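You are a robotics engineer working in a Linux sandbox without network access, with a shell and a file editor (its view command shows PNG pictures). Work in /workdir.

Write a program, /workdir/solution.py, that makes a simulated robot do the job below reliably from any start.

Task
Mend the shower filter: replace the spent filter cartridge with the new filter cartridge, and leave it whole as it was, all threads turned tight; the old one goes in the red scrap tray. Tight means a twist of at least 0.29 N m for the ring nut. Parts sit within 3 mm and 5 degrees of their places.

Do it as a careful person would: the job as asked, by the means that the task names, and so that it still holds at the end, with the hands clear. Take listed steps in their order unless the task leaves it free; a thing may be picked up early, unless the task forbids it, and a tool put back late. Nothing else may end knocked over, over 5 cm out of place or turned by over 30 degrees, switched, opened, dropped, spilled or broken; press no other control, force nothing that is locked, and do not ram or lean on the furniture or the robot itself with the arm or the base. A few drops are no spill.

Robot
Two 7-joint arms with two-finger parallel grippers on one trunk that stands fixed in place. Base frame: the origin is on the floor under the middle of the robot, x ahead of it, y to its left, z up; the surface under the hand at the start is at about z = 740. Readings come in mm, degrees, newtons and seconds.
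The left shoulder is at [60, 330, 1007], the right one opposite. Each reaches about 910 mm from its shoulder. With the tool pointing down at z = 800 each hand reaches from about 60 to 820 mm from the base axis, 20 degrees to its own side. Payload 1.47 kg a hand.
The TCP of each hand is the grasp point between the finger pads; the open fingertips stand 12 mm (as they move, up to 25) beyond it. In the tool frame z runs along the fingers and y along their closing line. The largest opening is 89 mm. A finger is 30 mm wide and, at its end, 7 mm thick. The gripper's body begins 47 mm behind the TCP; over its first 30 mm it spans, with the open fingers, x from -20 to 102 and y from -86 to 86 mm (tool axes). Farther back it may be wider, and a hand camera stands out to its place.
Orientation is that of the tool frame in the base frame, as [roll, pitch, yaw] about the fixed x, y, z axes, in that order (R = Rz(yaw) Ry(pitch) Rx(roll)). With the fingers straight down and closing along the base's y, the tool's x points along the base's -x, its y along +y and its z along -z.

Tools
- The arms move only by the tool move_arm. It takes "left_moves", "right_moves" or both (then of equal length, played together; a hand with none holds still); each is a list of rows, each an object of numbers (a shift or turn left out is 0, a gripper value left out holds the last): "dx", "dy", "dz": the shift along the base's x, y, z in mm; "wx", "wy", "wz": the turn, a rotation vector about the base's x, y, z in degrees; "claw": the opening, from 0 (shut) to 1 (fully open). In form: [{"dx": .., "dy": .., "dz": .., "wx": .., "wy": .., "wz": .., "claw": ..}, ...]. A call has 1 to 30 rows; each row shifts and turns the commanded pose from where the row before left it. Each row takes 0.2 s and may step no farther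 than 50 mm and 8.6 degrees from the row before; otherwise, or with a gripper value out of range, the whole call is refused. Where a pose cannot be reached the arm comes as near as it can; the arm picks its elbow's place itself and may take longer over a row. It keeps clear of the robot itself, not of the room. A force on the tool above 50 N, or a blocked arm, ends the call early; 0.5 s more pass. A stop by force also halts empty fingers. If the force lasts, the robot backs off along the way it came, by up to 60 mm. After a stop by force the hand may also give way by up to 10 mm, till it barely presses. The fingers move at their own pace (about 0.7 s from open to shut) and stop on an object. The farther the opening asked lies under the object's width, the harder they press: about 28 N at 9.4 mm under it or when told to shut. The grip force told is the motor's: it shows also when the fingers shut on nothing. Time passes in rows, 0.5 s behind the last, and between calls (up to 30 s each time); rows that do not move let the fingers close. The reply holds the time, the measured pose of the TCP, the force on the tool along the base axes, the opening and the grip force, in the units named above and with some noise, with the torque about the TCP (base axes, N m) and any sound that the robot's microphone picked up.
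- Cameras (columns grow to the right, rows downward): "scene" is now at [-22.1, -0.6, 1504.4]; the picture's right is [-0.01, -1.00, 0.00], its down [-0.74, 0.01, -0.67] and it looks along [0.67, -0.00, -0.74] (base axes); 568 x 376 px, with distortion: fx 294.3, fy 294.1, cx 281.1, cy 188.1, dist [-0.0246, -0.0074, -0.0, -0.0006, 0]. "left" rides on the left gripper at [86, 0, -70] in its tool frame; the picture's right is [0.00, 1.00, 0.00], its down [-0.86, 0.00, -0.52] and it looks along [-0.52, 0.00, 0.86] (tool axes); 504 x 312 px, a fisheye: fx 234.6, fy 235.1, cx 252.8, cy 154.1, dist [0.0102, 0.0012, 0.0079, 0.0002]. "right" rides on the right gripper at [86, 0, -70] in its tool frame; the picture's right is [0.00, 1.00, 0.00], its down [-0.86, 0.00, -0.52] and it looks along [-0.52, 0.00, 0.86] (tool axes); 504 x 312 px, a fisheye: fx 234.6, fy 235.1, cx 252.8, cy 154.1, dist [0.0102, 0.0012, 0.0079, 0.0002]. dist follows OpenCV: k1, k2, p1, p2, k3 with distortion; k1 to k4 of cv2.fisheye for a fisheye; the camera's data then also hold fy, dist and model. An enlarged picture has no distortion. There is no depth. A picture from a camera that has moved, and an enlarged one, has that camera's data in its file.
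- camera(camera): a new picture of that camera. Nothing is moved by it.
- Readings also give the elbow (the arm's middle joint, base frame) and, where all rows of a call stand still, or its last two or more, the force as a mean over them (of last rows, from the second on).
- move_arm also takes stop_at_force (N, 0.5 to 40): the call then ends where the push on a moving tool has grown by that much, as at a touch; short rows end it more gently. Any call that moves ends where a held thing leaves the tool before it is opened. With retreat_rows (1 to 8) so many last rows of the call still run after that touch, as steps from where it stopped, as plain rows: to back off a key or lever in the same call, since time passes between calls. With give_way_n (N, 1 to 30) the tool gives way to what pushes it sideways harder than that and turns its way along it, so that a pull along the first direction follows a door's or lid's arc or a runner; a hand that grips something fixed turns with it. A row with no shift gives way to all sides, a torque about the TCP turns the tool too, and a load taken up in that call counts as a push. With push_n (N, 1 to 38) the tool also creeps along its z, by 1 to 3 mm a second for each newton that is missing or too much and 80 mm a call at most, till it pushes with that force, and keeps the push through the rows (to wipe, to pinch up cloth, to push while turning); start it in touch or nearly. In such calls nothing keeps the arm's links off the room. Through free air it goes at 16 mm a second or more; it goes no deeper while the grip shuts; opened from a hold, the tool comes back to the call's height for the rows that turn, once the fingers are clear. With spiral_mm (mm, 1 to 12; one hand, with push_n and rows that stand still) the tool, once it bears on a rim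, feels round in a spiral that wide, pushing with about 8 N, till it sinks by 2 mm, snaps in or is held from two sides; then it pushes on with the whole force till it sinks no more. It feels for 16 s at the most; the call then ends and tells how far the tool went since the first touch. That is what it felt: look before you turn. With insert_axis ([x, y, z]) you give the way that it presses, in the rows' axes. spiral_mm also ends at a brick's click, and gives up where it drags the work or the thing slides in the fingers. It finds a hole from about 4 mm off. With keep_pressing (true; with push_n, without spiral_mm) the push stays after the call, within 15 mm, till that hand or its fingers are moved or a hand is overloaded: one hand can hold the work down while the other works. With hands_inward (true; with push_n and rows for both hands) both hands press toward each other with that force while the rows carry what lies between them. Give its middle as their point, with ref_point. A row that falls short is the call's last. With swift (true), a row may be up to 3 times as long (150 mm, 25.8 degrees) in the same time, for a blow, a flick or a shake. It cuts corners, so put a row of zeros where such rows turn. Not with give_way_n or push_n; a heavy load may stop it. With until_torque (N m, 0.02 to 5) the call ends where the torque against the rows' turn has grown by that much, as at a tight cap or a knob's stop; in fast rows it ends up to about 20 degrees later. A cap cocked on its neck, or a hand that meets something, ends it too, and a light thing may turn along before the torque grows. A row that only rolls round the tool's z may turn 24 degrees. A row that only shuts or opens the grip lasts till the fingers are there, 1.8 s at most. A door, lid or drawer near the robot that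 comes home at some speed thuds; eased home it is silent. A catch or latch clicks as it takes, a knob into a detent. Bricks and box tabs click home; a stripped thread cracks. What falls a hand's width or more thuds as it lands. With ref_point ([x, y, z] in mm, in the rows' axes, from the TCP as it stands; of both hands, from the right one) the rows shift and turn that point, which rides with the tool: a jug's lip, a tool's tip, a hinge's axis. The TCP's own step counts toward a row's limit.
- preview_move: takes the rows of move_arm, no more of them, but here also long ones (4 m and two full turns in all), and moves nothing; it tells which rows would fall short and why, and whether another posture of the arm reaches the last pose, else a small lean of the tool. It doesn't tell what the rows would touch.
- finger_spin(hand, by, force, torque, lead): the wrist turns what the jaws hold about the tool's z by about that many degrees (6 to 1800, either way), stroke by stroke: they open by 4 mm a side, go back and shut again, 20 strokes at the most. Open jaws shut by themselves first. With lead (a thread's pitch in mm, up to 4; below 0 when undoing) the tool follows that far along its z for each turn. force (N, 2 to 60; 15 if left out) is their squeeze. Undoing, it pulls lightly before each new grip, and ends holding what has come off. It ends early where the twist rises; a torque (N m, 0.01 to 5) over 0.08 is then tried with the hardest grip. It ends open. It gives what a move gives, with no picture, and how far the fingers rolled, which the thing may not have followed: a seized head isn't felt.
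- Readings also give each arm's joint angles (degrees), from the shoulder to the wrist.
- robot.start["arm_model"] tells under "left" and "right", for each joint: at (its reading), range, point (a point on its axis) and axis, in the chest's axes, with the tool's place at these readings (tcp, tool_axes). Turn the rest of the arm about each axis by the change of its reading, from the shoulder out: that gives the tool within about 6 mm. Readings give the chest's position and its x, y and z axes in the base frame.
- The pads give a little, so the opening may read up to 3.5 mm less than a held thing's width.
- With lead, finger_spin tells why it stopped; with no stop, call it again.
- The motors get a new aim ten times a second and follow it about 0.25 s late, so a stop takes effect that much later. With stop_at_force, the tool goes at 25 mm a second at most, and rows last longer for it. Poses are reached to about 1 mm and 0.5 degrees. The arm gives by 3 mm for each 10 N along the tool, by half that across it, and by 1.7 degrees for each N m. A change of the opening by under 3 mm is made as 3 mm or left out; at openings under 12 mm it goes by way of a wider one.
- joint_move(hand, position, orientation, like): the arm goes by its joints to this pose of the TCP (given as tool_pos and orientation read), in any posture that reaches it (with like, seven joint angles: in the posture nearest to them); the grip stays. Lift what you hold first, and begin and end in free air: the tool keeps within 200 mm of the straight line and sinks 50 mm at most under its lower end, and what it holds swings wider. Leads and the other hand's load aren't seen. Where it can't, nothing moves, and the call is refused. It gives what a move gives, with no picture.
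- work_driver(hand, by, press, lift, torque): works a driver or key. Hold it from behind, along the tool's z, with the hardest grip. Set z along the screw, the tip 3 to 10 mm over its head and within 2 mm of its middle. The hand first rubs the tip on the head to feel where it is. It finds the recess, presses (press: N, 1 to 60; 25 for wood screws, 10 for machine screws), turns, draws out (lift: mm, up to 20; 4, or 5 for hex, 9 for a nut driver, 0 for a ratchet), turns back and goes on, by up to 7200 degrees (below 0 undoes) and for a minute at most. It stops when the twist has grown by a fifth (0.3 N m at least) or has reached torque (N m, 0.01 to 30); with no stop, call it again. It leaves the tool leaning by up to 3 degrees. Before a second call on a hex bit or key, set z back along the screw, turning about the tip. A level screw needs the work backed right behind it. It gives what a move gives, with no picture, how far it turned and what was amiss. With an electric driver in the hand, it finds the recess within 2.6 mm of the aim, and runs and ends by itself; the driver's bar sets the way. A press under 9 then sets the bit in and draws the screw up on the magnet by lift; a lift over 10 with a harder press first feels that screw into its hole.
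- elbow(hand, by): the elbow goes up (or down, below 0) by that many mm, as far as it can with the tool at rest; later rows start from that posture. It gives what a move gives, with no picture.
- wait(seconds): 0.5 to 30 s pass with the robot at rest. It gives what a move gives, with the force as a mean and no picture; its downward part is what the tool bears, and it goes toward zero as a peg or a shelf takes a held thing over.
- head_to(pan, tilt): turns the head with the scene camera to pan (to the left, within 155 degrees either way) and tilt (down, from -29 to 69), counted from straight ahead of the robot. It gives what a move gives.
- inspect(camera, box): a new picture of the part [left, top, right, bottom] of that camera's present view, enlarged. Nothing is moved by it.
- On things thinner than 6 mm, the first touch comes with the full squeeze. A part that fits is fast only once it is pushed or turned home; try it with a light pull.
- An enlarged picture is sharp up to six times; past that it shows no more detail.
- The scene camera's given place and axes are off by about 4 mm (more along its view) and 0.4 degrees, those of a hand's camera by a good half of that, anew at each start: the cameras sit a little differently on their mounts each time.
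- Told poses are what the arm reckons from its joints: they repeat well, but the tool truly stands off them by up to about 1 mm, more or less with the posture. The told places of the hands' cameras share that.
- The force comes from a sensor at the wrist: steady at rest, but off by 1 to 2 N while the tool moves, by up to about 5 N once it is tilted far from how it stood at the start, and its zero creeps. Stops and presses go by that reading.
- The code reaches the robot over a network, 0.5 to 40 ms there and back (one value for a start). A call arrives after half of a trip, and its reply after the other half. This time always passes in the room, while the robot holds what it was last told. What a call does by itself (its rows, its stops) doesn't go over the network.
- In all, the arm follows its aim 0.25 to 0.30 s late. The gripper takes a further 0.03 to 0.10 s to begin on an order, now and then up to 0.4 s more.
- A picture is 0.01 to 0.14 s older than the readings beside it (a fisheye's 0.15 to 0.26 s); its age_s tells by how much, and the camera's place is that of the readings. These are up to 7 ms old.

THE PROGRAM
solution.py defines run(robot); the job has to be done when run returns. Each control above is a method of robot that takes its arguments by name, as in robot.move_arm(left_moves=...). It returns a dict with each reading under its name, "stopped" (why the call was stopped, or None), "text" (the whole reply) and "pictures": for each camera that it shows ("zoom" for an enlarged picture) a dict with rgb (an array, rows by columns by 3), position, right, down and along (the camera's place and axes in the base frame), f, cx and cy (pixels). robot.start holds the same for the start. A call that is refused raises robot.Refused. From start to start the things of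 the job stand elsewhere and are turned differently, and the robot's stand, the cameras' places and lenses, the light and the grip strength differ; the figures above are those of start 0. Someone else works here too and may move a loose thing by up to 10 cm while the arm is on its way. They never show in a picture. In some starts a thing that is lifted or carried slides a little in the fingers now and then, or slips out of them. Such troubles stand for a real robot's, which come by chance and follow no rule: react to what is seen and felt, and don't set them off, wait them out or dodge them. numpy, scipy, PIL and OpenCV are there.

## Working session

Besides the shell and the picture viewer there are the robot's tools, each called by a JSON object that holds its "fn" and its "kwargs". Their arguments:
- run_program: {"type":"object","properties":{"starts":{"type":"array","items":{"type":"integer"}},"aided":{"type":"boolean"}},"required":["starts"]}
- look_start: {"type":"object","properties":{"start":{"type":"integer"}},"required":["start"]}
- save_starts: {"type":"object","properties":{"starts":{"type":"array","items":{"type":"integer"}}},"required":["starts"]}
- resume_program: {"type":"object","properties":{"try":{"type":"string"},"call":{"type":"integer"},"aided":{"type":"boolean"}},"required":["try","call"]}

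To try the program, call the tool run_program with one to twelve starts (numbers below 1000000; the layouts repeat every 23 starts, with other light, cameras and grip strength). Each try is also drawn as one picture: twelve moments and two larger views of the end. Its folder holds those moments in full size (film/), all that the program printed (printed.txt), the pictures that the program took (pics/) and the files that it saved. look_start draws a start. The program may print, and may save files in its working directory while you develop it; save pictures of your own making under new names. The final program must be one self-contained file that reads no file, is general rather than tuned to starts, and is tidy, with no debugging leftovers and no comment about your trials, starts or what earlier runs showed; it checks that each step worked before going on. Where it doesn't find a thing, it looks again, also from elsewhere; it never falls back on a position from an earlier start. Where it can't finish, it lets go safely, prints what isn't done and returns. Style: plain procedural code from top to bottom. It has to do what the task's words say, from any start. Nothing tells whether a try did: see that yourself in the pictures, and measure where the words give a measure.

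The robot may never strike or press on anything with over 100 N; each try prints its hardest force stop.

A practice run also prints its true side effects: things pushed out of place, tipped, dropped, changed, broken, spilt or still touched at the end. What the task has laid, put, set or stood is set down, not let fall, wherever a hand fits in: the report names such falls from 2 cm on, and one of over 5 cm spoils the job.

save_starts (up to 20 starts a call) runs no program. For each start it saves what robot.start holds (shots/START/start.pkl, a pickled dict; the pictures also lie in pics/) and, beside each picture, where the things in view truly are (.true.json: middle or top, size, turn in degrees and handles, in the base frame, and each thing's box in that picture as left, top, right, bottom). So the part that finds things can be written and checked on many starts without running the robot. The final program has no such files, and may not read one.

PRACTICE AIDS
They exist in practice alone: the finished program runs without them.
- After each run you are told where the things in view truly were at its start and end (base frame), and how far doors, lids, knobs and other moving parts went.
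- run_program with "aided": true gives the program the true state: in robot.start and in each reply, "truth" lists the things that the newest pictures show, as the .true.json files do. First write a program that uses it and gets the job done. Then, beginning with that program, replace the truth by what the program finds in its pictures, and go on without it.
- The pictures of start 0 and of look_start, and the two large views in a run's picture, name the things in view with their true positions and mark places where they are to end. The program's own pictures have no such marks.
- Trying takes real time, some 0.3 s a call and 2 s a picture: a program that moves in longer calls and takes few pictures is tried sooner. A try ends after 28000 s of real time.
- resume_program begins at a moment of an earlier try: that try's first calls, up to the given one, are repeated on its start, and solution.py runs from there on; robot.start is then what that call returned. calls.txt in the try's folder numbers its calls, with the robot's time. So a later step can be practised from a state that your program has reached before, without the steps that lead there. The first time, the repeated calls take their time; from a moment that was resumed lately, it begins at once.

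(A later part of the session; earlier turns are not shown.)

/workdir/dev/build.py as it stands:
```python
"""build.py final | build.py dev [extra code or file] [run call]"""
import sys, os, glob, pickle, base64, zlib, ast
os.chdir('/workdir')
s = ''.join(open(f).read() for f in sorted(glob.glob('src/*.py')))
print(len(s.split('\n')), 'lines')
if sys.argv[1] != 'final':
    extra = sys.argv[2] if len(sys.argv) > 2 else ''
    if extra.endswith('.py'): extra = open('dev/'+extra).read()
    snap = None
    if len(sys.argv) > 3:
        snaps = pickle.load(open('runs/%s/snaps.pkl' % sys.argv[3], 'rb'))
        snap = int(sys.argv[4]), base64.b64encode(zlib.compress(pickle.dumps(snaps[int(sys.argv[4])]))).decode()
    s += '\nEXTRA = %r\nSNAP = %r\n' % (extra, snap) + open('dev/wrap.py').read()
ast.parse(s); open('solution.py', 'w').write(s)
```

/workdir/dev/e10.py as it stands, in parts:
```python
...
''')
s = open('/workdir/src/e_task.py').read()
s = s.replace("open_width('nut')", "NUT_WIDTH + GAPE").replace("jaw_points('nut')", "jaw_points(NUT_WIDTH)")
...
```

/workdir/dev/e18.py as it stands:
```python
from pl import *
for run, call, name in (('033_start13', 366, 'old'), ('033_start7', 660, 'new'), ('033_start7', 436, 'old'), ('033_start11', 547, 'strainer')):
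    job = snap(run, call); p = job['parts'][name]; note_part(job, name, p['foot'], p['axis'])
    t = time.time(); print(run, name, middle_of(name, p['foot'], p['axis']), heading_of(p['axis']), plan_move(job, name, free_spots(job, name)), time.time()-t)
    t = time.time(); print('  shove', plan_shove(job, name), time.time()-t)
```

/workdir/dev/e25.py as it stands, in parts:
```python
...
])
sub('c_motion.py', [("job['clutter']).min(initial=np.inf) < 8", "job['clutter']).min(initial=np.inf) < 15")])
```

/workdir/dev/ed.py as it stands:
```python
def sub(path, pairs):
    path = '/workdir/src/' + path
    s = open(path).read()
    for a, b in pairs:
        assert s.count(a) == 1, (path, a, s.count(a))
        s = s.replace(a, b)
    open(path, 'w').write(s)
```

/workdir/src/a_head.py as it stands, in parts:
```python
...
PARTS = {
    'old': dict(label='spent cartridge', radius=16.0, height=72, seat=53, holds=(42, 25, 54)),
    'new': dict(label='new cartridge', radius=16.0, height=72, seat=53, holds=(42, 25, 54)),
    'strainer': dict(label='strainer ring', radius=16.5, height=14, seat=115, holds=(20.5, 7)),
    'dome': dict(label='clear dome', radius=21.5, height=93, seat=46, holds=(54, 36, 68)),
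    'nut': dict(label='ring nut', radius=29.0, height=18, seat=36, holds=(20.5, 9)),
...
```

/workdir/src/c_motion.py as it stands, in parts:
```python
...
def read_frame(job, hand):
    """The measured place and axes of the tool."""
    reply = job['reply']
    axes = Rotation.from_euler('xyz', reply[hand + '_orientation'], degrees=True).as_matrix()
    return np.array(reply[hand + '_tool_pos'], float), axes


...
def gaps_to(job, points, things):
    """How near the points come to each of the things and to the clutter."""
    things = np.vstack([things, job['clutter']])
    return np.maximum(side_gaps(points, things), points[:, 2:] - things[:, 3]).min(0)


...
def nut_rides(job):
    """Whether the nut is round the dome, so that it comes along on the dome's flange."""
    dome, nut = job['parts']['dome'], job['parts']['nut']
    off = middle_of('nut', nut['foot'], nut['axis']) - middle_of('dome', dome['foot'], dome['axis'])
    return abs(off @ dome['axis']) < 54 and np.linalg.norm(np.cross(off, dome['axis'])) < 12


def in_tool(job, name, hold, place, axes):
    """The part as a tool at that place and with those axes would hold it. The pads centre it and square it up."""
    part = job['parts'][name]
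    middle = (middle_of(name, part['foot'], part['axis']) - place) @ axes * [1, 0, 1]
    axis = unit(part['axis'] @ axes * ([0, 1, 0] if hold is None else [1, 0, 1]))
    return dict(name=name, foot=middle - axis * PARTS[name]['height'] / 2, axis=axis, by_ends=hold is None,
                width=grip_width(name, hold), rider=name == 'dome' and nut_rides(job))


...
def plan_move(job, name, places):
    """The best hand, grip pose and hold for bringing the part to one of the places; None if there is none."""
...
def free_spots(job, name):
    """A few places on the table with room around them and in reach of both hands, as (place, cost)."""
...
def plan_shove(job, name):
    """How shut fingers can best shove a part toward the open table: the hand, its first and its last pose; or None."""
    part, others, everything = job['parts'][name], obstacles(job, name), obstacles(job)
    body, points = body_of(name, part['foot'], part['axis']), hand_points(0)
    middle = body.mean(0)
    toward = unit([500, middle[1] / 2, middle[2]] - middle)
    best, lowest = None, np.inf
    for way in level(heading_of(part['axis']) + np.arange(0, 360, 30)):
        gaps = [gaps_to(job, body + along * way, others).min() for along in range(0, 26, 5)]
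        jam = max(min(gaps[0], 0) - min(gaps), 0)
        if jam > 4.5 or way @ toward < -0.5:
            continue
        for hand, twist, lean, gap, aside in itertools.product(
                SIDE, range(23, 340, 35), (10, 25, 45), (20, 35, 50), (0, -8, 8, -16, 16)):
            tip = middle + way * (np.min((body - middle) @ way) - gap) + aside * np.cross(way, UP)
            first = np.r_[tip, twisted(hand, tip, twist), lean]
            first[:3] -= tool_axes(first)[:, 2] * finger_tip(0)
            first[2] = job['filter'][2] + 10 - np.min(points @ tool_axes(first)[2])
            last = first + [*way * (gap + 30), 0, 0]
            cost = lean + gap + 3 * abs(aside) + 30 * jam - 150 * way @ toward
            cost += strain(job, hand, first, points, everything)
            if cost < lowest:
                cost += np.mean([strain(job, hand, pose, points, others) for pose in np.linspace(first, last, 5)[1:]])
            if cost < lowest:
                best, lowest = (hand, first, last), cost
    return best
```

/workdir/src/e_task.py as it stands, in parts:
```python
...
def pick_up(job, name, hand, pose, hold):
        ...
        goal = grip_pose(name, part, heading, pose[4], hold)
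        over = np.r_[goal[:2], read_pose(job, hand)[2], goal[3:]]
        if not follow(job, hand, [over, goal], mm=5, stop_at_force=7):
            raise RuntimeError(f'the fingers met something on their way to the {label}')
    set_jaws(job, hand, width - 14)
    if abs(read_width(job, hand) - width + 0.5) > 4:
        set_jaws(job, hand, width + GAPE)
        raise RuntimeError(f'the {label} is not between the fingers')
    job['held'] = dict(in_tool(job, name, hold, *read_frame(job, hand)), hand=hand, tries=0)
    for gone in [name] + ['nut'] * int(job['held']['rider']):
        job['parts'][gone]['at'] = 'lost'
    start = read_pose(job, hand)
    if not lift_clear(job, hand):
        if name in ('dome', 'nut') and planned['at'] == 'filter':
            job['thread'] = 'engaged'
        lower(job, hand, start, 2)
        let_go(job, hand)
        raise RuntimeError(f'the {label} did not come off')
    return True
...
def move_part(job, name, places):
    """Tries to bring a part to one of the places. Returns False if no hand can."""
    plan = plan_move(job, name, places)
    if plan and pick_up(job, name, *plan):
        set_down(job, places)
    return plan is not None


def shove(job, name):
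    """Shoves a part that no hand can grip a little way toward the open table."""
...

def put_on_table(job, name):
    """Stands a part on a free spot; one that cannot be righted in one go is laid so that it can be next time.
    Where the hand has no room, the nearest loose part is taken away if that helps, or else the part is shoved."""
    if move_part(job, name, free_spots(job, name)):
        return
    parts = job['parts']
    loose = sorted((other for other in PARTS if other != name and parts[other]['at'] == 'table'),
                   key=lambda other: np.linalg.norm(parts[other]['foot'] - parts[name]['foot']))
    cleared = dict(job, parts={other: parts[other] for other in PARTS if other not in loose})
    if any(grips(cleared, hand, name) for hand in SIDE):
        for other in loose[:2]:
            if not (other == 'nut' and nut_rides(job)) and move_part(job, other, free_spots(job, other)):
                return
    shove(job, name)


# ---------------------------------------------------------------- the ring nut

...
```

```bash
cd /workdir && grep  "shove\|pick_up\|ident old" runs/037_start7/log.txt | grep -v "seen 0\.[0-2]" | cut -c1-150 | head -40
```

```text
   #3 s ident old at [ 750. -107.  756.] seen 0.85 [728.1 -94.6 756.2] tilt 90 head -28 | true [758.0, -112.0, 756.0] tilt 90 err [1.7 0.3 0.2]
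shove old ('right', array([ 790.1, -180.6,  778.5, -326.1,   25. ]), array([ 756. , -125.2,  778.5, -326.1,   25. ]))
   #10 s ident old at [ 760. -112.  762.] seen 0.96 [721.6 -65.2 757. ] tilt 91 head -36 | true [749.0, -87.0, 756.0] tilt 90 err [1.6 0.5 0.6]
pick_up t=772 dome right [583.4 -18.6 805.3 -12.7  35. ] twist 44 hold 54
   #23 s ident old at [751. -86. 757.] seen 0.96 [721.3 -65.2 757.2] tilt 91 head -36 | true [749.0, -87.0, 756.0] tilt 90 err [1.4 0.6 0.7]
pick_up t=834 strainer right [510.8 -15.6 772.6  -8.7  35. ] twist 44 hold 20.5
   #35 s ident old at [751. -86. 757.] seen 0.94 [721.4 -65.3 757.1] tilt 91 head -36 | true [749.0, -87.0, 756.0] tilt 90 err [1.5 0.5 0.7]
pick_up t=874 strainer right [502.6   1.8 772.8  -6.7  35. ] twist 44 hold 20.5
   #47 s ident old at [751. -86. 757.] seen 0.95 [721.4 -65.2 757.1] tilt 91 head -36 | true [749.0, -87.0, 756.0] tilt 90 err [1.5 0.6 0.7]
pick_up t=914 strainer right [502.9   1.7 772.9  -6.7  35. ] twist 44 hold 20.5
   #59 s ident old at [751. -86. 757.] seen 0.94 [721.7 -65.2 756.8] tilt 90 head -36 | true [749.0, -87.0, 756.0] tilt 90 err [1.7 0.5 0.5]
pick_up t=954 strainer right [503.2   1.5 772.7  -6.8  35. ] twist 44 hold 20.5
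   #71 s ident old at [751. -86. 757.] seen 0.94 [721.7 -65.3 756.8] tilt 91 head -36 | true [749.0, -87.0, 756.0] tilt 90 err [1.7 0.5 0.5]
pick_up t=993 strainer right [503.2   1.7 772.7  -6.8  35. ] twist 44 hold 20.5
   #83 s ident old at [751. -86. 757.] seen 0.96 [721.9 -65.2 756.5] tilt 90 head -36 | true [749.0, -87.0, 756.0] tilt 90 err [1.9 0.5 0.4]
pick_up t=1032 strainer right [502.7   1.8 773.1  -6.7  35. ] twist 44 hold 20.5
   #95 s ident old at [751. -86. 757.] seen 0.96 [721.5 -65.2 757. ] tilt 91 head -36 | true [749.0, -87.0, 756.0] tilt 90 err [1.6 0.5 0.6]
pick_up t=1072 strainer right [503.2   1.4 773.1  -6.8  35. ] twist 44 hold 20.5
   #107 s ident old at [751. -86. 757.] seen 0.94 [721.5 -65.3 757.1] tilt 91 head -36 | true [749.0, -87.0, 756.0] tilt 90 err [1.6 0.6 0.6]
pick_up t=1111 strainer right [503.2   0.  772.6  -6.9  35. ] twist 44 hold 20.5
   #119 s ident old at [751. -86. 757.] seen 0.94 [721.8 -65.2 756.7] tilt 90 head -36 | true [749.0, -87.0, 756.0] tilt 90 err [1.8 0.5 0.5]
pick_up t=1151 strainer right [502.5   0.6 772.6  -6.8  35. ] twist 44 hold 20.5
   #131 s ident old at [751. -86. 757.] seen 0.96 [721.6 -65.2 756.9] tilt 91 head -36 | true [749.0, -87.0, 756.0] tilt 90 err [1.7 0.5 0.5]
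pick_up t=1190 strainer right [502.    1.1 773.   -6.8  35. ] twist 44 hold 20.5
   #143 s ident old at [751. -86. 757.] seen 0.95 [721.6 -65.2 756.9] tilt 91 head -36 | true [749.0, -87.0, 756.0] tilt 90 err [1.7 0.5 0.6]
pick_up t=1229 strainer right [502.7   2.  772.9  -6.7  35. ] twist 44 hold 20.5
   #155 s ident old at [751. -86. 757.] seen 0.96 [721.8 -65.2 756.8] tilt 90 head -36 | true [749.0, -87.0, 756.0] tilt 90 err [1.8 0.5 0.5]
pick_up t=1268 strainer right [503.1   1.1 772.6  -6.8  35. ] twist 44 hold 20.5
   #167 s ident old at [751. -86. 757.] seen 0.96 [721.5 -65.2 757. ] tilt 91 head -36 | true [749.0, -87.0, 756.0] tilt 90 err [1.6 0.6 0.6]
pick_up t=1307 strainer right [502.9   1.  772.6  -6.8  35. ] twist 44 hold 20.5
   #179 s ident old at [751. -86. 757.] seen 0.95 [721.8 -65.1 756.6] tilt 90 head -36 | true [749.0, -87.0, 756.0] tilt 90 err [1.8 0.5 0.4]
pick_up t=1347 strainer right [503.6   0.6 772.7  -6.9  35. ] twist 44 hold 20.5
   #191 s ident old at [751. -86. 757.] seen 0.96 [721.8 -65.2 756.7] tilt 90 head -36 | true [749.0, -87.0, 756.0] tilt 90 err [1.8 0.5 0.4]
pick_up t=1386 strainer right [502.4   1.1 773.5  -6.8  35. ] twist 44 hold 20.5
   #203 s ident old at [751. -86. 757.] seen 0.96 [721.8 -65.2 756.7] tilt 90 head -36 | true [749.0, -87.0, 756.0] tilt 90 err [1.8 0.5 0.5]
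pick_up t=1425 strainer right [503.6   0.8 773.7  -6.9  35. ] twist 44 hold 20.5
   #215 s ident old at [751. -86. 757.] seen 0.95 [721.7 -65.2 756.9] tilt 91 head -36 | true [749.0, -87.0, 756.0] tilt 90 err [1.8 0.5 0.5]
pick_up t=1464 strainer right [502.4   0.5 772.9  -6.8  35. ] twist 44 hold 20.5
   #227 s ident old at [751. -86. 757.] seen 0.96 [721.7 -65.2 756.9] tilt 91 head -36 | true [749.0, -87.0, 756.0] tilt 90 err [1.7 0.5 0.5]
pick_up t=1503 strainer right [504.2   1.7 773.6  -6.8  35. ] twist 44 hold 20.5
```

```bash
cd /workdir/dev && cat > e27.py <<'E'
s = open('/workdir/src/e_task.py').read()
a = s.index('def put_on_table'); b = s.index('# ---------------------------------------------------------------- the ring nut')
s = s[:a] + '''def put_on_table(job, name):
    """Stands a part on a free spot; one that cannot be righted in one go is laid so that it can be next time.
    If no hand can take it, a loose part that is in the way is taken away, or else it is shoved."""
    parts, spots = job['parts'], free_spots(job, name)
    if move_part(job, name, spots):
        return
    for other in PARTS:
        if other != name and parts[other]['at'] == 'table' and not (other == 'nut' and nut_rides(job)):
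            gone = {key: dict(parts[key], at='lost') for key in with_rider(job, other)}
            away = [spot for spot in free_spots(job, other) if np.linalg.norm(spot[0] - parts[name]['foot']) > 220]
            if plan_move(dict(job, parts=parts | gone), name, spots) and move_part(job, other, away):
                return
    shove(job, name)


''' + s[b:]
s = s.replace("""    job['held'] = dict(in_tool(job, name, hold, *read_frame(job, hand)), hand=hand, tries=0)
    for gone in [name] + ['nut'] * int(job['held']['rider']):
""", """    job['held'] = dict(in_tool(job, name, hold, *read_frame(job, hand)), hand=hand, tries=0)
    for gone in with_rider(job, name):
""")
open('/workdir/src/e_task.py', 'w').write(s)
from ed import sub
sub('c_motion.py', [('''def in_tool(job, name, hold, place, axes):''', '''def with_rider(job, name):
    return ['dome', 'nut'] if name == 'dome' and nut_rides(job) else [name]


def in_tool(job, name, hold, place, axes):'''),
("rider=name == 'dome' and nut_rides(job))", "rider=len(with_rider(job, name)) > 1)")])
E
python3 e27.py; python3 --version; python3 build.py dev "" 033_start7 436
```

```text
Python 3.13.15
1303 lines
```

{"fn": "resume_program", "kwargs": {"try": "033_start7", "call": 436, "aided": true}}

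```text
start 7: the program ran to its end; ended at 1895 s after 622 calls; force stops 0; side effects: none; picture: runs/038_start7/film.png
truly, at the start (base frame, mm): new filter cartridge middle [820.0, -86.0, 776.0], turned -18.0 degrees; strainer ring middle [708.0, -150.0, 862.0], turned -90.0 degrees; clear filter dome middle [708.0, -150.0, 832.0], turned -90.0 degrees; ring nut middle [708.0, -150.0, 785.0], turned -90.0 degrees; spent filter cartridge middle [708.0, -150.0, 829.0], turned -90.0 degrees; scrap top [748.0, 110.0, 744.0], turned -90.0 degrees
truly, at the end (base frame, mm): new filter cartridge middle [709.0, -150.0, 829.0], turned -51.0 degrees; strainer ring middle [709.0, -151.0, 862.0], turned 112.0 degrees; clear filter dome middle [708.0, -150.0, 832.0], turned -80.0 degrees; ring nut middle [708.0, -150.0, 785.0], turned 91.0 degrees; spent filter cartridge middle [747.0, 134.0, 760.0], turned 91.0 degrees; scrap top [743.0, 142.0, 744.0], turned -88.0 degrees
Setback: the spent cartridge slipped out of the fingers.
Done: the cartridge is replaced and the ring nut is tight.
END t=1895 cpu=86 made slips=0
```

```bash
cd /workdir && grep  "shove\|pick_up\|   tray\|Setback\|left the" runs/038_start7/log.txt | cut -c1-130 | head -40
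```

```text
   tray [751.5 109.5 744.2] [748.0, 111.0, 744.0] {'old': 'table', 'new': 'table', 'strainer': 'table', 'dome': 'table', 'nut': 't
shove old ('right', array([ 789.9, -180.8,  778.5, -326.1,   25. ]), array([ 755.9, -125.3,  778.5, -326.1,   25. ]))
   tray [751.5 109.5 744.2] [748.0, 111.0, 744.0] {'old': 'table', 'new': 'table', 'strainer': 'table', 'dome': 'table', 'nut': 't
pick_up t=774 old right [740.4 -97.9 765.6  44.4  25. ] twist 334 hold None
      t=805 right [739.3, -97.8, 802.7] F [-0.4, 0.7, 0.7] ['stopped in row 5 (right hand): the held thing left the tool; the comm
Setback: the spent cartridge slipped out of the fingers.
   tray [751.5 109.5 744.2] [748.0, 111.0, 744.0] {'old': 'table', 'new': 'table', 'strainer': 'table', 'dome': 'table', 'nut': 't
shove old ('right', array([ 805. , -152.4,  778.5, -324.3,   25. ]), array([ 745.5,  -99. ,  778.5, -324.3,   25. ]))
   tray [751.5 109.5 744.2] [748.0, 111.0, 744.0] {'old': 'table', 'new': 'table', 'strainer': 'table', 'dome': 'table', 'nut': 't
pick_up t=863 old right [711.  -48.1 771.6 -53.9  38. ] twist 77 hold 25
   tray [751.5 109.5 744.2] [748.0, 111.0, 744.0] {'old': 'tray', 'new': 'table', 'strainer': 'table', 'dome': 'table', 'nut': 'ta
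shove new ('right', array([ 794.1,  -21. ,  778.5, -314.9,   25. ]), array([ 750.7,    3.9,  778.5, -314.9,   25. ]))
   tray [751.2 118.9 744.2] [747.0, 118.0, 744.0] {'old': 'tray', 'new': 'table', 'strainer': 'table', 'dome': 'table', 'nut': 'ta
shove new ('right', array([ 787.6,  -13.1,  778.5, -314.2,   25. ]), array([ 743.9,   11.2,  778.5, -314.2,   25. ]))
   tray [750.1 126.  744.2] [746.0, 126.0, 744.0] {'old': 'tray', 'new': 'table', 'strainer': 'table', 'dome': 'table', 'nut': 'ta
shove new ('right', array([ 782.3,    1.8,  778.5, -313.1,   25. ]), array([ 738.5,   26. ,  778.5, -313.1,   25. ]))
   tray [747.  141.  744.2] [743.0, 141.0, 744.0] {'old': 'tray', 'new': 'table', 'strainer': 'table', 'dome': 'table', 'nut': 'ta
pick_up t=1060 new right [ 724.9   44.8  766.4 -268.1   40. ] twist 298 hold None
   tray [747.2 140.4 744.2] [743.0, 142.0, 744.0] {'old': 'tray', 'new': 'table', 'strainer': 'table', 'dome': 'table', 'nut': 'ta
pick_up t=1113 new right [534.2 144.  771.  346.7  45. ] twist 58 hold 42
   tray [747.2 140.6 744.2] [743.0, 142.0, 744.0] {'old': 'tray', 'new': 'table', 'strainer': 'table', 'dome': 'table', 'nut': 'ta
pick_up t=1164 new right [464.  123.8 794.8 -25.4  35. ] twist 74 hold 42
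   tray [747.2 140.6 744.2] [743.0, 142.0, 744.0] {'old': 'tray', 'new': 'filter', 'strainer': 'table', 'dome': 'table', 'nut': 't
pick_up t=1211 strainer right [510.8 -15.6 772.6  -8.7  35. ] twist 44 hold 20.5
   tray [747.2 140.3 744.2] [743.0, 142.0, 744.0] {'old': 'tray', 'new': 'filter', 'strainer': 'filter', 'dome': 'table', 'nut': '
pick_up t=1253 dome right [583.8 -17.3 805.3 -22.7  35. ] twist 54 hold 54
   tray [747.2 140.3 744.2] [743.0, 142.0, 744.0] {'old': 'tray', 'new': 'filter', 'strainer': 'filter', 'dome': 'filter', 'nut': 
   tray [747.1 140.5 744.2] [743.0, 142.0, 744.0] {'old': 'tray', 'new': 'filter', 'strainer': 'filter', 'dome': 'filter', 'nut': 
```

```bash
cd /workdir/dev && cat > e28.py <<'E'
from ed import sub
sub('c_motion.py', [
("""    middle = body.mean(0)
    toward = unit""", """    middle, core = body.mean(0), part['foot'] + np.outer(np.linspace(0, PARTS[name]['height'], 7), part['axis'])
    toward = unit"""),
("gaps = [gaps_to(job, body + along * way, others).min() for along in range(0, 26, 5)]",
 "gaps = [gaps_to(job, core + along * way, others).min() - PARTS[name]['radius'] for along in range(0, 26, 5)]"),
("if jam > 4.5 or", "if jam > 6 or"),
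])
E
python3 e28.py; python3 e18.py | grep shove; (python3 cover2.py 033_start7 436 old lie 120 /tmp/c0.png; python3 cover2.py 033_start7 436 dome lie 100 /tmp/c1.png) & (python3 cover2.py 033_start11 547 strainer lie 120 /tmp/c2.png;  python3 cover2.py 033_start11 547 old lie 120 /tmp/c3.png); wait; python3 build.py dev
```

```text
  shove ('left', array([797.95, 203.07, 777.92, 327.95,  25.  ]), array([785.  , 139.37, 777.92, 327.95,  25.  ])) 1.37203049659729
  shove None 1.2607815265655518
  shove ('right', array([ 817.21, -154.07,  778.51, -324.64,   25.  ]), array([ 746.81, -116.06,  778.51, -324.64,   25.  ])) 1.3904712200164795
  shove ('right', array([ 769.25,  -51.08,  779.29, -316.24,   25.  ]), array([ 715.13,  -15.08,  779.29, -316.24,   25.  ])) 2.6360325813293457
strainer {'grip': 86, 'ends': 19, 'shove': 15, 'none': 0}
old {'grip': 116, 'ends': 4, 'shove': 0, 'none': 0}
old {'grip': 102, 'ends': 10, 'shove': 8, 'none': 0}
dome {'grip': 98, 'ends': 0, 'shove': 2, 'none': 0}
1303 lines
```

{"fn": "run_program", "kwargs": {"starts": [5,23,24,25,26,27,28,29,30,31,32,33], "aided": true}}

```text
start 5: the program ran to its end; ended at 1320 s after 771 calls; force stops 0; side effects: none; picture: runs/039_start5/film.png
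truly, at the start (base frame, mm): new filter cartridge middle [619.0, -207.0, 776.0], turned -156.0 degrees; strainer ring middle [658.0, 0.0, 862.0], turned -90.0 degrees; clear filter dome middle [658.0, 0.0, 832.0], turned -90.0 degrees; ring nut middle [658.0, 0.0, 785.0], turned -90.0 degrees; spent filter cartridge middle [658.0, 0.0, 829.0], turned -90.0 degrees; scrap top [698.0, 260.0, 744.0], turned -90.0 degrees; red scrap tray middle [698.0, 260.0, 752.0], turned -90.0 degrees
truly, at the end (base frame, mm): new filter cartridge middle [658.0, 0.0, 829.0], turned -139.0 degrees; strainer ring middle [658.0, 0.0, 862.0], turned -90.0 degrees; clear filter dome middle [659.0, 0.0, 832.0], turned -43.0 degrees; ring nut middle [658.0, 0.0, 785.0], turned -1.0 degrees; spent filter cartridge middle [698.0, 261.0, 780.0], turned -67.0 degrees; scrap top [698.0, 260.0, 744.0], turned -90.0 degrees
Setback: the clear dome slipped out of the fingers.
Done: the cartridge is replaced and the ring nut is tight.
END t=1320 cpu=55 made slips=0

start 23: the program ran to its end; ended at 1185 s after 652 calls; force stops 0; side effects: none; picture: runs/039_start23/film.png
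truly, at the start (base frame, mm): new filter cartridge middle [541.0, -120.0, 776.0], turned -98.0 degrees; strainer ring middle [658.0, -100.0, 862.0], turned -90.0 degrees; clear filter dome middle [658.0, -100.0, 832.0], turned -90.0 degrees; ring nut middle [658.0, -100.0, 785.0], turned -90.0 degrees; spent filter cartridge middle [658.0, -100.0, 829.0], turned -90.0 degrees; scrap top [698.0, 160.0, 744.0], turned -90.0 degrees
truly, at the end (base frame, mm): new filter cartridge middle [658.0, -99.0, 829.0], turned -101.0 degrees; strainer ring middle [657.0, -99.0, 862.0], turned -97.0 degrees; clear filter dome middle [658.0, -99.0, 832.0], turned -90.0 degrees; ring nut middle [658.0, -100.0, 785.0], turned -87.0 degrees; spent filter cartridge middle [700.0, 162.0, 780.0], turned -70.0 degrees; scrap top [698.0, 160.0, 744.0], turned -90.0 degrees
Done: the cartridge is replaced and the ring nut is tight.
END t=1185 cpu=39 made slips=0

start 24: the program ran to its end; ended at 1200 s after 648 calls; force stops 0; side effects: none; picture: runs/039_start24/film.png
truly, at the start (base frame, mm): new filter cartridge middle [584.0, -243.0, 776.0], turned -133.0 degrees; strainer ring middle [658.0, -50.0, 862.0], turned -90.0 degrees; clear filter dome middle [658.0, -50.0, 832.0], turned -90.0 degrees; ring nut middle [658.0, -50.0, 785.0], turned -90.0 degrees; spent filter cartridge middle [658.0, -50.0, 829.0], turned -90.0 degrees; scrap top [698.0, 210.0, 744.0], turned -90.0 degrees; red scrap tray middle [698.0, 210.0, 752.0], turned -90.0 degrees
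truly, at the end (base frame, mm): new filter cartridge middle [658.0, -49.0, 829.0], turned -118.0 degrees; strainer ring middle [658.0, -49.0, 862.0], turned -98.0 degrees; clear filter dome middle [658.0, -49.0, 832.0], turned -92.0 degrees; ring nut middle [658.0, -50.0, 785.0], turned -11.0 degrees; spent filter cartridge middle [698.0, 210.0, 780.0], turned -69.0 degrees; scrap top [698.0, 210.0, 744.0], turned -90.0 degrees
Setback: the strainer ring slipped out of the fingers.
Done: the cartridge is replaced and the ring nut is tight.
END t=1200 cpu=46 made slips=0

start 25: the program ran to its end; ended at 1324 s after 782 calls; force stops 0; side effects: none; picture: runs/039_start25/film.png
truly, at the start (base frame, mm): new filter cartridge middle [683.0, -28.0, 776.0], turned -20.0 degrees; strainer ring middle [708.0, 100.0, 862.0], turned -90.0 degrees; clear filter dome middle [708.0, 100.0, 832.0], turned -90.0 degrees; ring nut middle [708.0, 100.0, 785.0], turned -90.0 degrees; spent filter cartridge middle [708.0, 100.0, 829.0], turned -90.0 degrees; scrap top [748.0, 360.0, 744.0], turned -90.0 degrees
truly, at the end (base frame, mm): new filter cartridge middle [708.0, 100.0, 829.0], turned -10.0 degrees; strainer ring middle [707.0, 101.0, 862.0], turned -89.0 degrees; clear filter dome middle [708.0, 101.0, 832.0], turned -90.0 degrees; ring nut middle [708.0, 100.0, 785.0], turned -76.0 degrees; spent filter cartridge middle [751.0, 361.0, 780.0], turned -68.0 degrees; scrap top [748.0, 360.0, 744.0], turned -90.0 degrees
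Done: the cartridge is replaced and the ring nut is tight.
END t=1324 cpu=34 made slips=0

start 26: the program ran to its end; ended at 1229 s after 666 calls; force stops 0; side effects: none; picture: runs/039_start26/film.png
truly, at the start (base frame, mm): new filter cartridge middle [694.0, -258.0, 776.0], turned -10.0 degrees; strainer ring middle [658.0, -100.0, 862.0], turned -90.0 degrees; clear filter dome middle [658.0, -100.0, 832.0], turned -90.0 degrees; ring nut middle [658.0, -100.0, 785.0], turned -90.0 degrees; spent filter cartridge middle [658.0, -100.0, 829.0], turned -90.0 degrees; scrap top [698.0, 160.0, 744.0], turned -90.0 degrees
truly, at the end (base frame, mm): new filter cartridge middle [657.0, -99.0, 829.0], turned -8.0 degrees; strainer ring middle [658.0, -100.0, 862.0], turned -97.0 degrees; clear filter dome middle [658.0, -99.0, 832.0], turned -100.0 degrees; ring nut middle [658.0, -100.0, 785.0], turned -133.0 degrees; spent filter cartridge middle [702.0, 163.0, 780.0], turned -69.0 degrees; scrap top [698.0, 160.0, 744.0], turned -90.0 degrees
Done: the cartridge is replaced and the ring nut is tight.
END t=1229 cpu=41 made slips=0

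start 27: the program ran to its end; ended at 1285 s after 727 calls; force stops 0; side effects: none; picture: runs/039_start27/film.png
truly, at the start (base frame, mm): new filter cartridge middle [753.0, -70.0, 776.0], turned 124.0 degrees; strainer ring middle [658.0, 100.0, 862.0], turned -90.0 degrees; clear filter dome middle [658.0, 100.0, 832.0], turned -90.0 degrees; ring nut middle [658.0, 100.0, 785.0], turned -90.0 degrees; spent filter cartridge middle [658.0, 100.0, 829.0], turned -90.0 degrees; scrap top [698.0, 360.0, 744.0], turned -90.0 degrees
truly, at the end (base frame, mm): new filter cartridge middle [659.0, 100.0, 829.0], turned 152.0 degrees; strainer ring middle [658.0, 101.0, 862.0], turned 81.0 degrees; clear filter dome middle [657.0, 100.0, 832.0], turned -82.0 degrees; ring nut middle [658.0, 100.0, 785.0], turned -47.0 degrees; spent filter cartridge middle [696.0, 360.0, 780.0], turned -87.0 degrees; scrap top [698.0, 360.0, 744.0], turned -90.0 degrees
Setback: the strainer ring slipped out of the fingers.
Done: the cartridge is replaced and the ring nut is tight.
END t=1284 cpu=47 made slips=0

start 28: the program ran to its end; ended at 920 s after 578 calls; force stops 0; side effects: none; picture: runs/039_start28/film.png
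truly, at the start (base frame, mm): new filter cartridge middle [619.0, -207.0, 776.0], turned -156.0 degrees; strainer ring middle [658.0, 0.0, 862.0], turned -90.0 degrees; clear filter dome middle [658.0, 0.0, 832.0], turned -90.0 degrees; ring nut middle [658.0, 0.0, 785.0], turned -90.0 degrees; spent filter cartridge middle [658.0, 0.0, 829.0], turned -90.0 degrees; scrap top [698.0, 260.0, 744.0], turned -90.0 degrees
truly, at the end (base frame, mm): new filter cartridge middle [619.0, -207.0, 776.0], turned -156.0 degrees; strainer ring middle [658.0, 0.0, 862.0], turned -90.0 degrees; clear filter dome middle [478.0, 57.0, 786.0], turned -88.0 degrees; ring nut middle [477.0, 58.0, 749.0], turned 59.0 degrees; spent filter cartridge middle [658.0, 0.0, 829.0], turned -90.0 degrees; scrap top [698.0, 260.0, 744.0], turned -90.0 degrees
Setback: no hand can take the strainer ring.
Setback: no hand can take the strainer ring.
Setback: no hand can take the strainer ring.
Setback: no hand can take the strainer ring.
Setback: no hand can take the strainer ring.
Setback: no hand can take the strainer ring.
Setback: no hand can take the strainer ring.
Setback: no hand can take the strainer ring.
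Setback: no hand can take the strainer ring.
Setback: no hand can take the strainer ring.
Setback: no hand can take the strainer ring.
Setback: no hand can take the strainer ring.
Setback: no hand can take the strainer ring.
Setback: no hand can take the strainer ring.
Setback: no hand can take the strainer ring.
Setback: no hand can take the strainer ring.
Setback: no hand can take the strainer ring.
Setback: no hand can take the strainer ring.
Setback: no hand can take the strainer ring.
Setback: no hand can take the strainer ring.
Not done: the new cartridge is not in its place; the strainer ring is not in its place; the clear do
END t=919 cpu=113 made slips=0

start 29: the program ran to its end; ended at 12383 s after 11076 calls; force stops 0; side effects: none; picture: runs/039_start29/film.png
truly, at the start (base frame, mm): new filter cartridge middle [548.0, -92.0, 776.0], turned 82.0 degrees; strainer ring middle [658.0, 100.0, 862.0], turned -90.0 degrees; clear filter dome middle [658.0, 100.0, 832.0], turned -90.0 degrees; ring nut middle [658.0, 100.0, 785.0], turned -90.0 degrees; spent filter cartridge middle [658.0, 100.0, 829.0], turned -90.0 degrees; scrap top [698.0, 360.0, 744.0], turned -90.0 degrees; red scrap tray middle [698.0, 360.0, 752.0], turned -90.0 degrees
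truly, at the end (base frame, mm): new filter cartridge middle [658.0, 100.0, 829.0], turned 96.0 degrees; strainer ring middle [658.0, 100.0, 862.0], turned -168.0 degrees; clear filter dome middle [658.0, 100.0, 832.0], turned 101.0 degrees; ring nut middle [658.0, 100.0, 793.0], turned 71.0 degrees; spent filter cartridge middle [698.0, 360.0, 780.0], turned -67.0 degrees; scrap top [698.0, 360.0, 744.0], turned -90.0 degrees
Not done: the ring nut is not in its place.
END t=12383 cpu=109 made slips=0

start 30: the program ran to its end; ended at 1177 s after 652 calls; force stops 0; side effects: none; picture: runs/039_start30/film.png
truly, at the start (base frame, mm): new filter cartridge middle [820.0, -86.0, 776.0], turned -18.0 degrees; strainer ring middle [708.0, -150.0, 862.0], turned -90.0 degrees; clear filter dome middle [708.0, -150.0, 832.0], turned -90.0 degrees; ring nut middle [708.0, -150.0, 785.0], turned -90.0 degrees; spent filter cartridge middle [708.0, -150.0, 829.0], turned -90.0 degrees; scrap top [748.0, 110.0, 744.0], turned -90.0 degrees
truly, at the end (base frame, mm): new filter cartridge middle [708.0, -150.0, 829.0], turned -21.0 degrees; strainer ring middle [708.0, -150.0, 862.0], turned -91.0 degrees; clear filter dome middle [708.0, -149.0, 832.0], turned -85.0 degrees; ring nut middle [708.0, -150.0, 785.0], turned -25.0 degrees; spent filter cartridge middle [748.0, 111.0, 780.0], turned -73.0 degrees; scrap top [748.0, 110.0, 744.0], turned -90.0 degrees
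Done: the cartridge is replaced and the ring nut is tight.
END t=1177 cpu=39 made slips=0

start 31: the program ran to its end; ended at 1281 s after 718 calls; force stops 0; side effects: none; picture: runs/039_start31/film.png
truly, at the start (base frame, mm): new filter cartridge middle [737.0, -17.0, 776.0], turned 3.0 degrees; strainer ring middle [658.0, 100.0, 862.0], turned -90.0 degrees; clear filter dome middle [658.0, 100.0, 832.0], turned -90.0 degrees; ring nut middle [658.0, 100.0, 785.0], turned -90.0 degrees; spent filter cartridge middle [658.0, 100.0, 829.0], turned -90.0 degrees; scrap top [698.0, 360.0, 744.0], turned -90.0 degrees
truly, at the end (base frame, mm): new filter cartridge middle [658.0, 100.0, 829.0], turned 17.0 degrees; strainer ring middle [658.0, 100.0, 862.0], turned -103.0 degrees; clear filter dome middle [658.0, 100.0, 832.0], turned -90.0 degrees; ring nut middle [658.0, 100.0, 785.0], turned -51.0 degrees; spent filter cartridge middle [700.0, 360.0, 780.0], turned -67.0 degrees; scrap top [698.0, 360.0, 744.0], turned -90.0 degrees
Done: the cartridge is replaced and the ring nut is tight.
END t=1280 cpu=40 made slips=0

start 32: the program ran to its end; ended at 1223 s after 711 calls; force stops 0; side effects: none; picture: runs/039_start32/film.png
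truly, at the start (base frame, mm): new filter cartridge middle [687.0, 209.0, 776.0], turned -121.0 degrees; strainer ring middle [708.0, 100.0, 862.0], turned -90.0 degrees; clear filter dome middle [708.0, 100.0, 832.0], turned -90.0 degrees; ring nut middle [708.0, 100.0, 785.0], turned -90.0 degrees; spent filter cartridge middle [708.0, 100.0, 829.0], turned -90.0 degrees; scrap top [748.0, 360.0, 744.0], turned -90.0 degrees
truly, at the end (base frame, mm): new filter cartridge middle [708.0, 100.0, 829.0], turned -130.0 degrees; strainer ring middle [707.0, 100.0, 862.0], turned -90.0 degrees; clear filter dome middle [708.0, 100.0, 832.0], turned -90.0 degrees; ring nut middle [708.0, 100.0, 785.0], turned -1.0 degrees; spent filter cartridge middle [747.0, 360.0, 780.0], turned -68.0 degrees; scrap top [748.0, 360.0, 744.0], turned -90.0 degrees
Done: the cartridge is replaced and the ring nut is tight.
END t=1222 cpu=36 made slips=0

start 33: the program ran to its end; ended at 1193 s after 655 calls; force stops 0; side effects: none; picture: runs/039_start33/film.png
truly, at the start (base frame, mm): new filter cartridge middle [587.0, -195.0, 776.0], turned 10.0 degrees; strainer ring middle [658.0, -100.0, 862.0], turned -90.0 degrees; clear filter dome middle [658.0, -100.0, 832.0], turned -90.0 degrees; ring nut middle [658.0, -100.0, 785.0], turned -90.0 degrees; spent filter cartridge middle [658.0, -100.0, 829.0], turned -90.0 degrees; scrap top [698.0, 160.0, 744.0], turned -90.0 degrees
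truly, at the end (base frame, mm): new filter cartridge middle [658.0, -99.0, 829.0], turned 16.0 degrees; strainer ring middle [659.0, -99.0, 862.0], turned -92.0 degrees; clear filter dome middle [659.0, -99.0, 832.0], turned -88.0 degrees; ring nut middle [658.0, -100.0, 785.0], turned -69.0 degrees; spent filter cartridge middle [700.0, 161.0, 780.0], turned -70.0 degrees; scrap top [698.0, 160.0, 744.0], turned -90.0 degrees
Done: the cartridge is replaced and the ring nut is tight.
END t=1193 cpu=40 made slips=0
```

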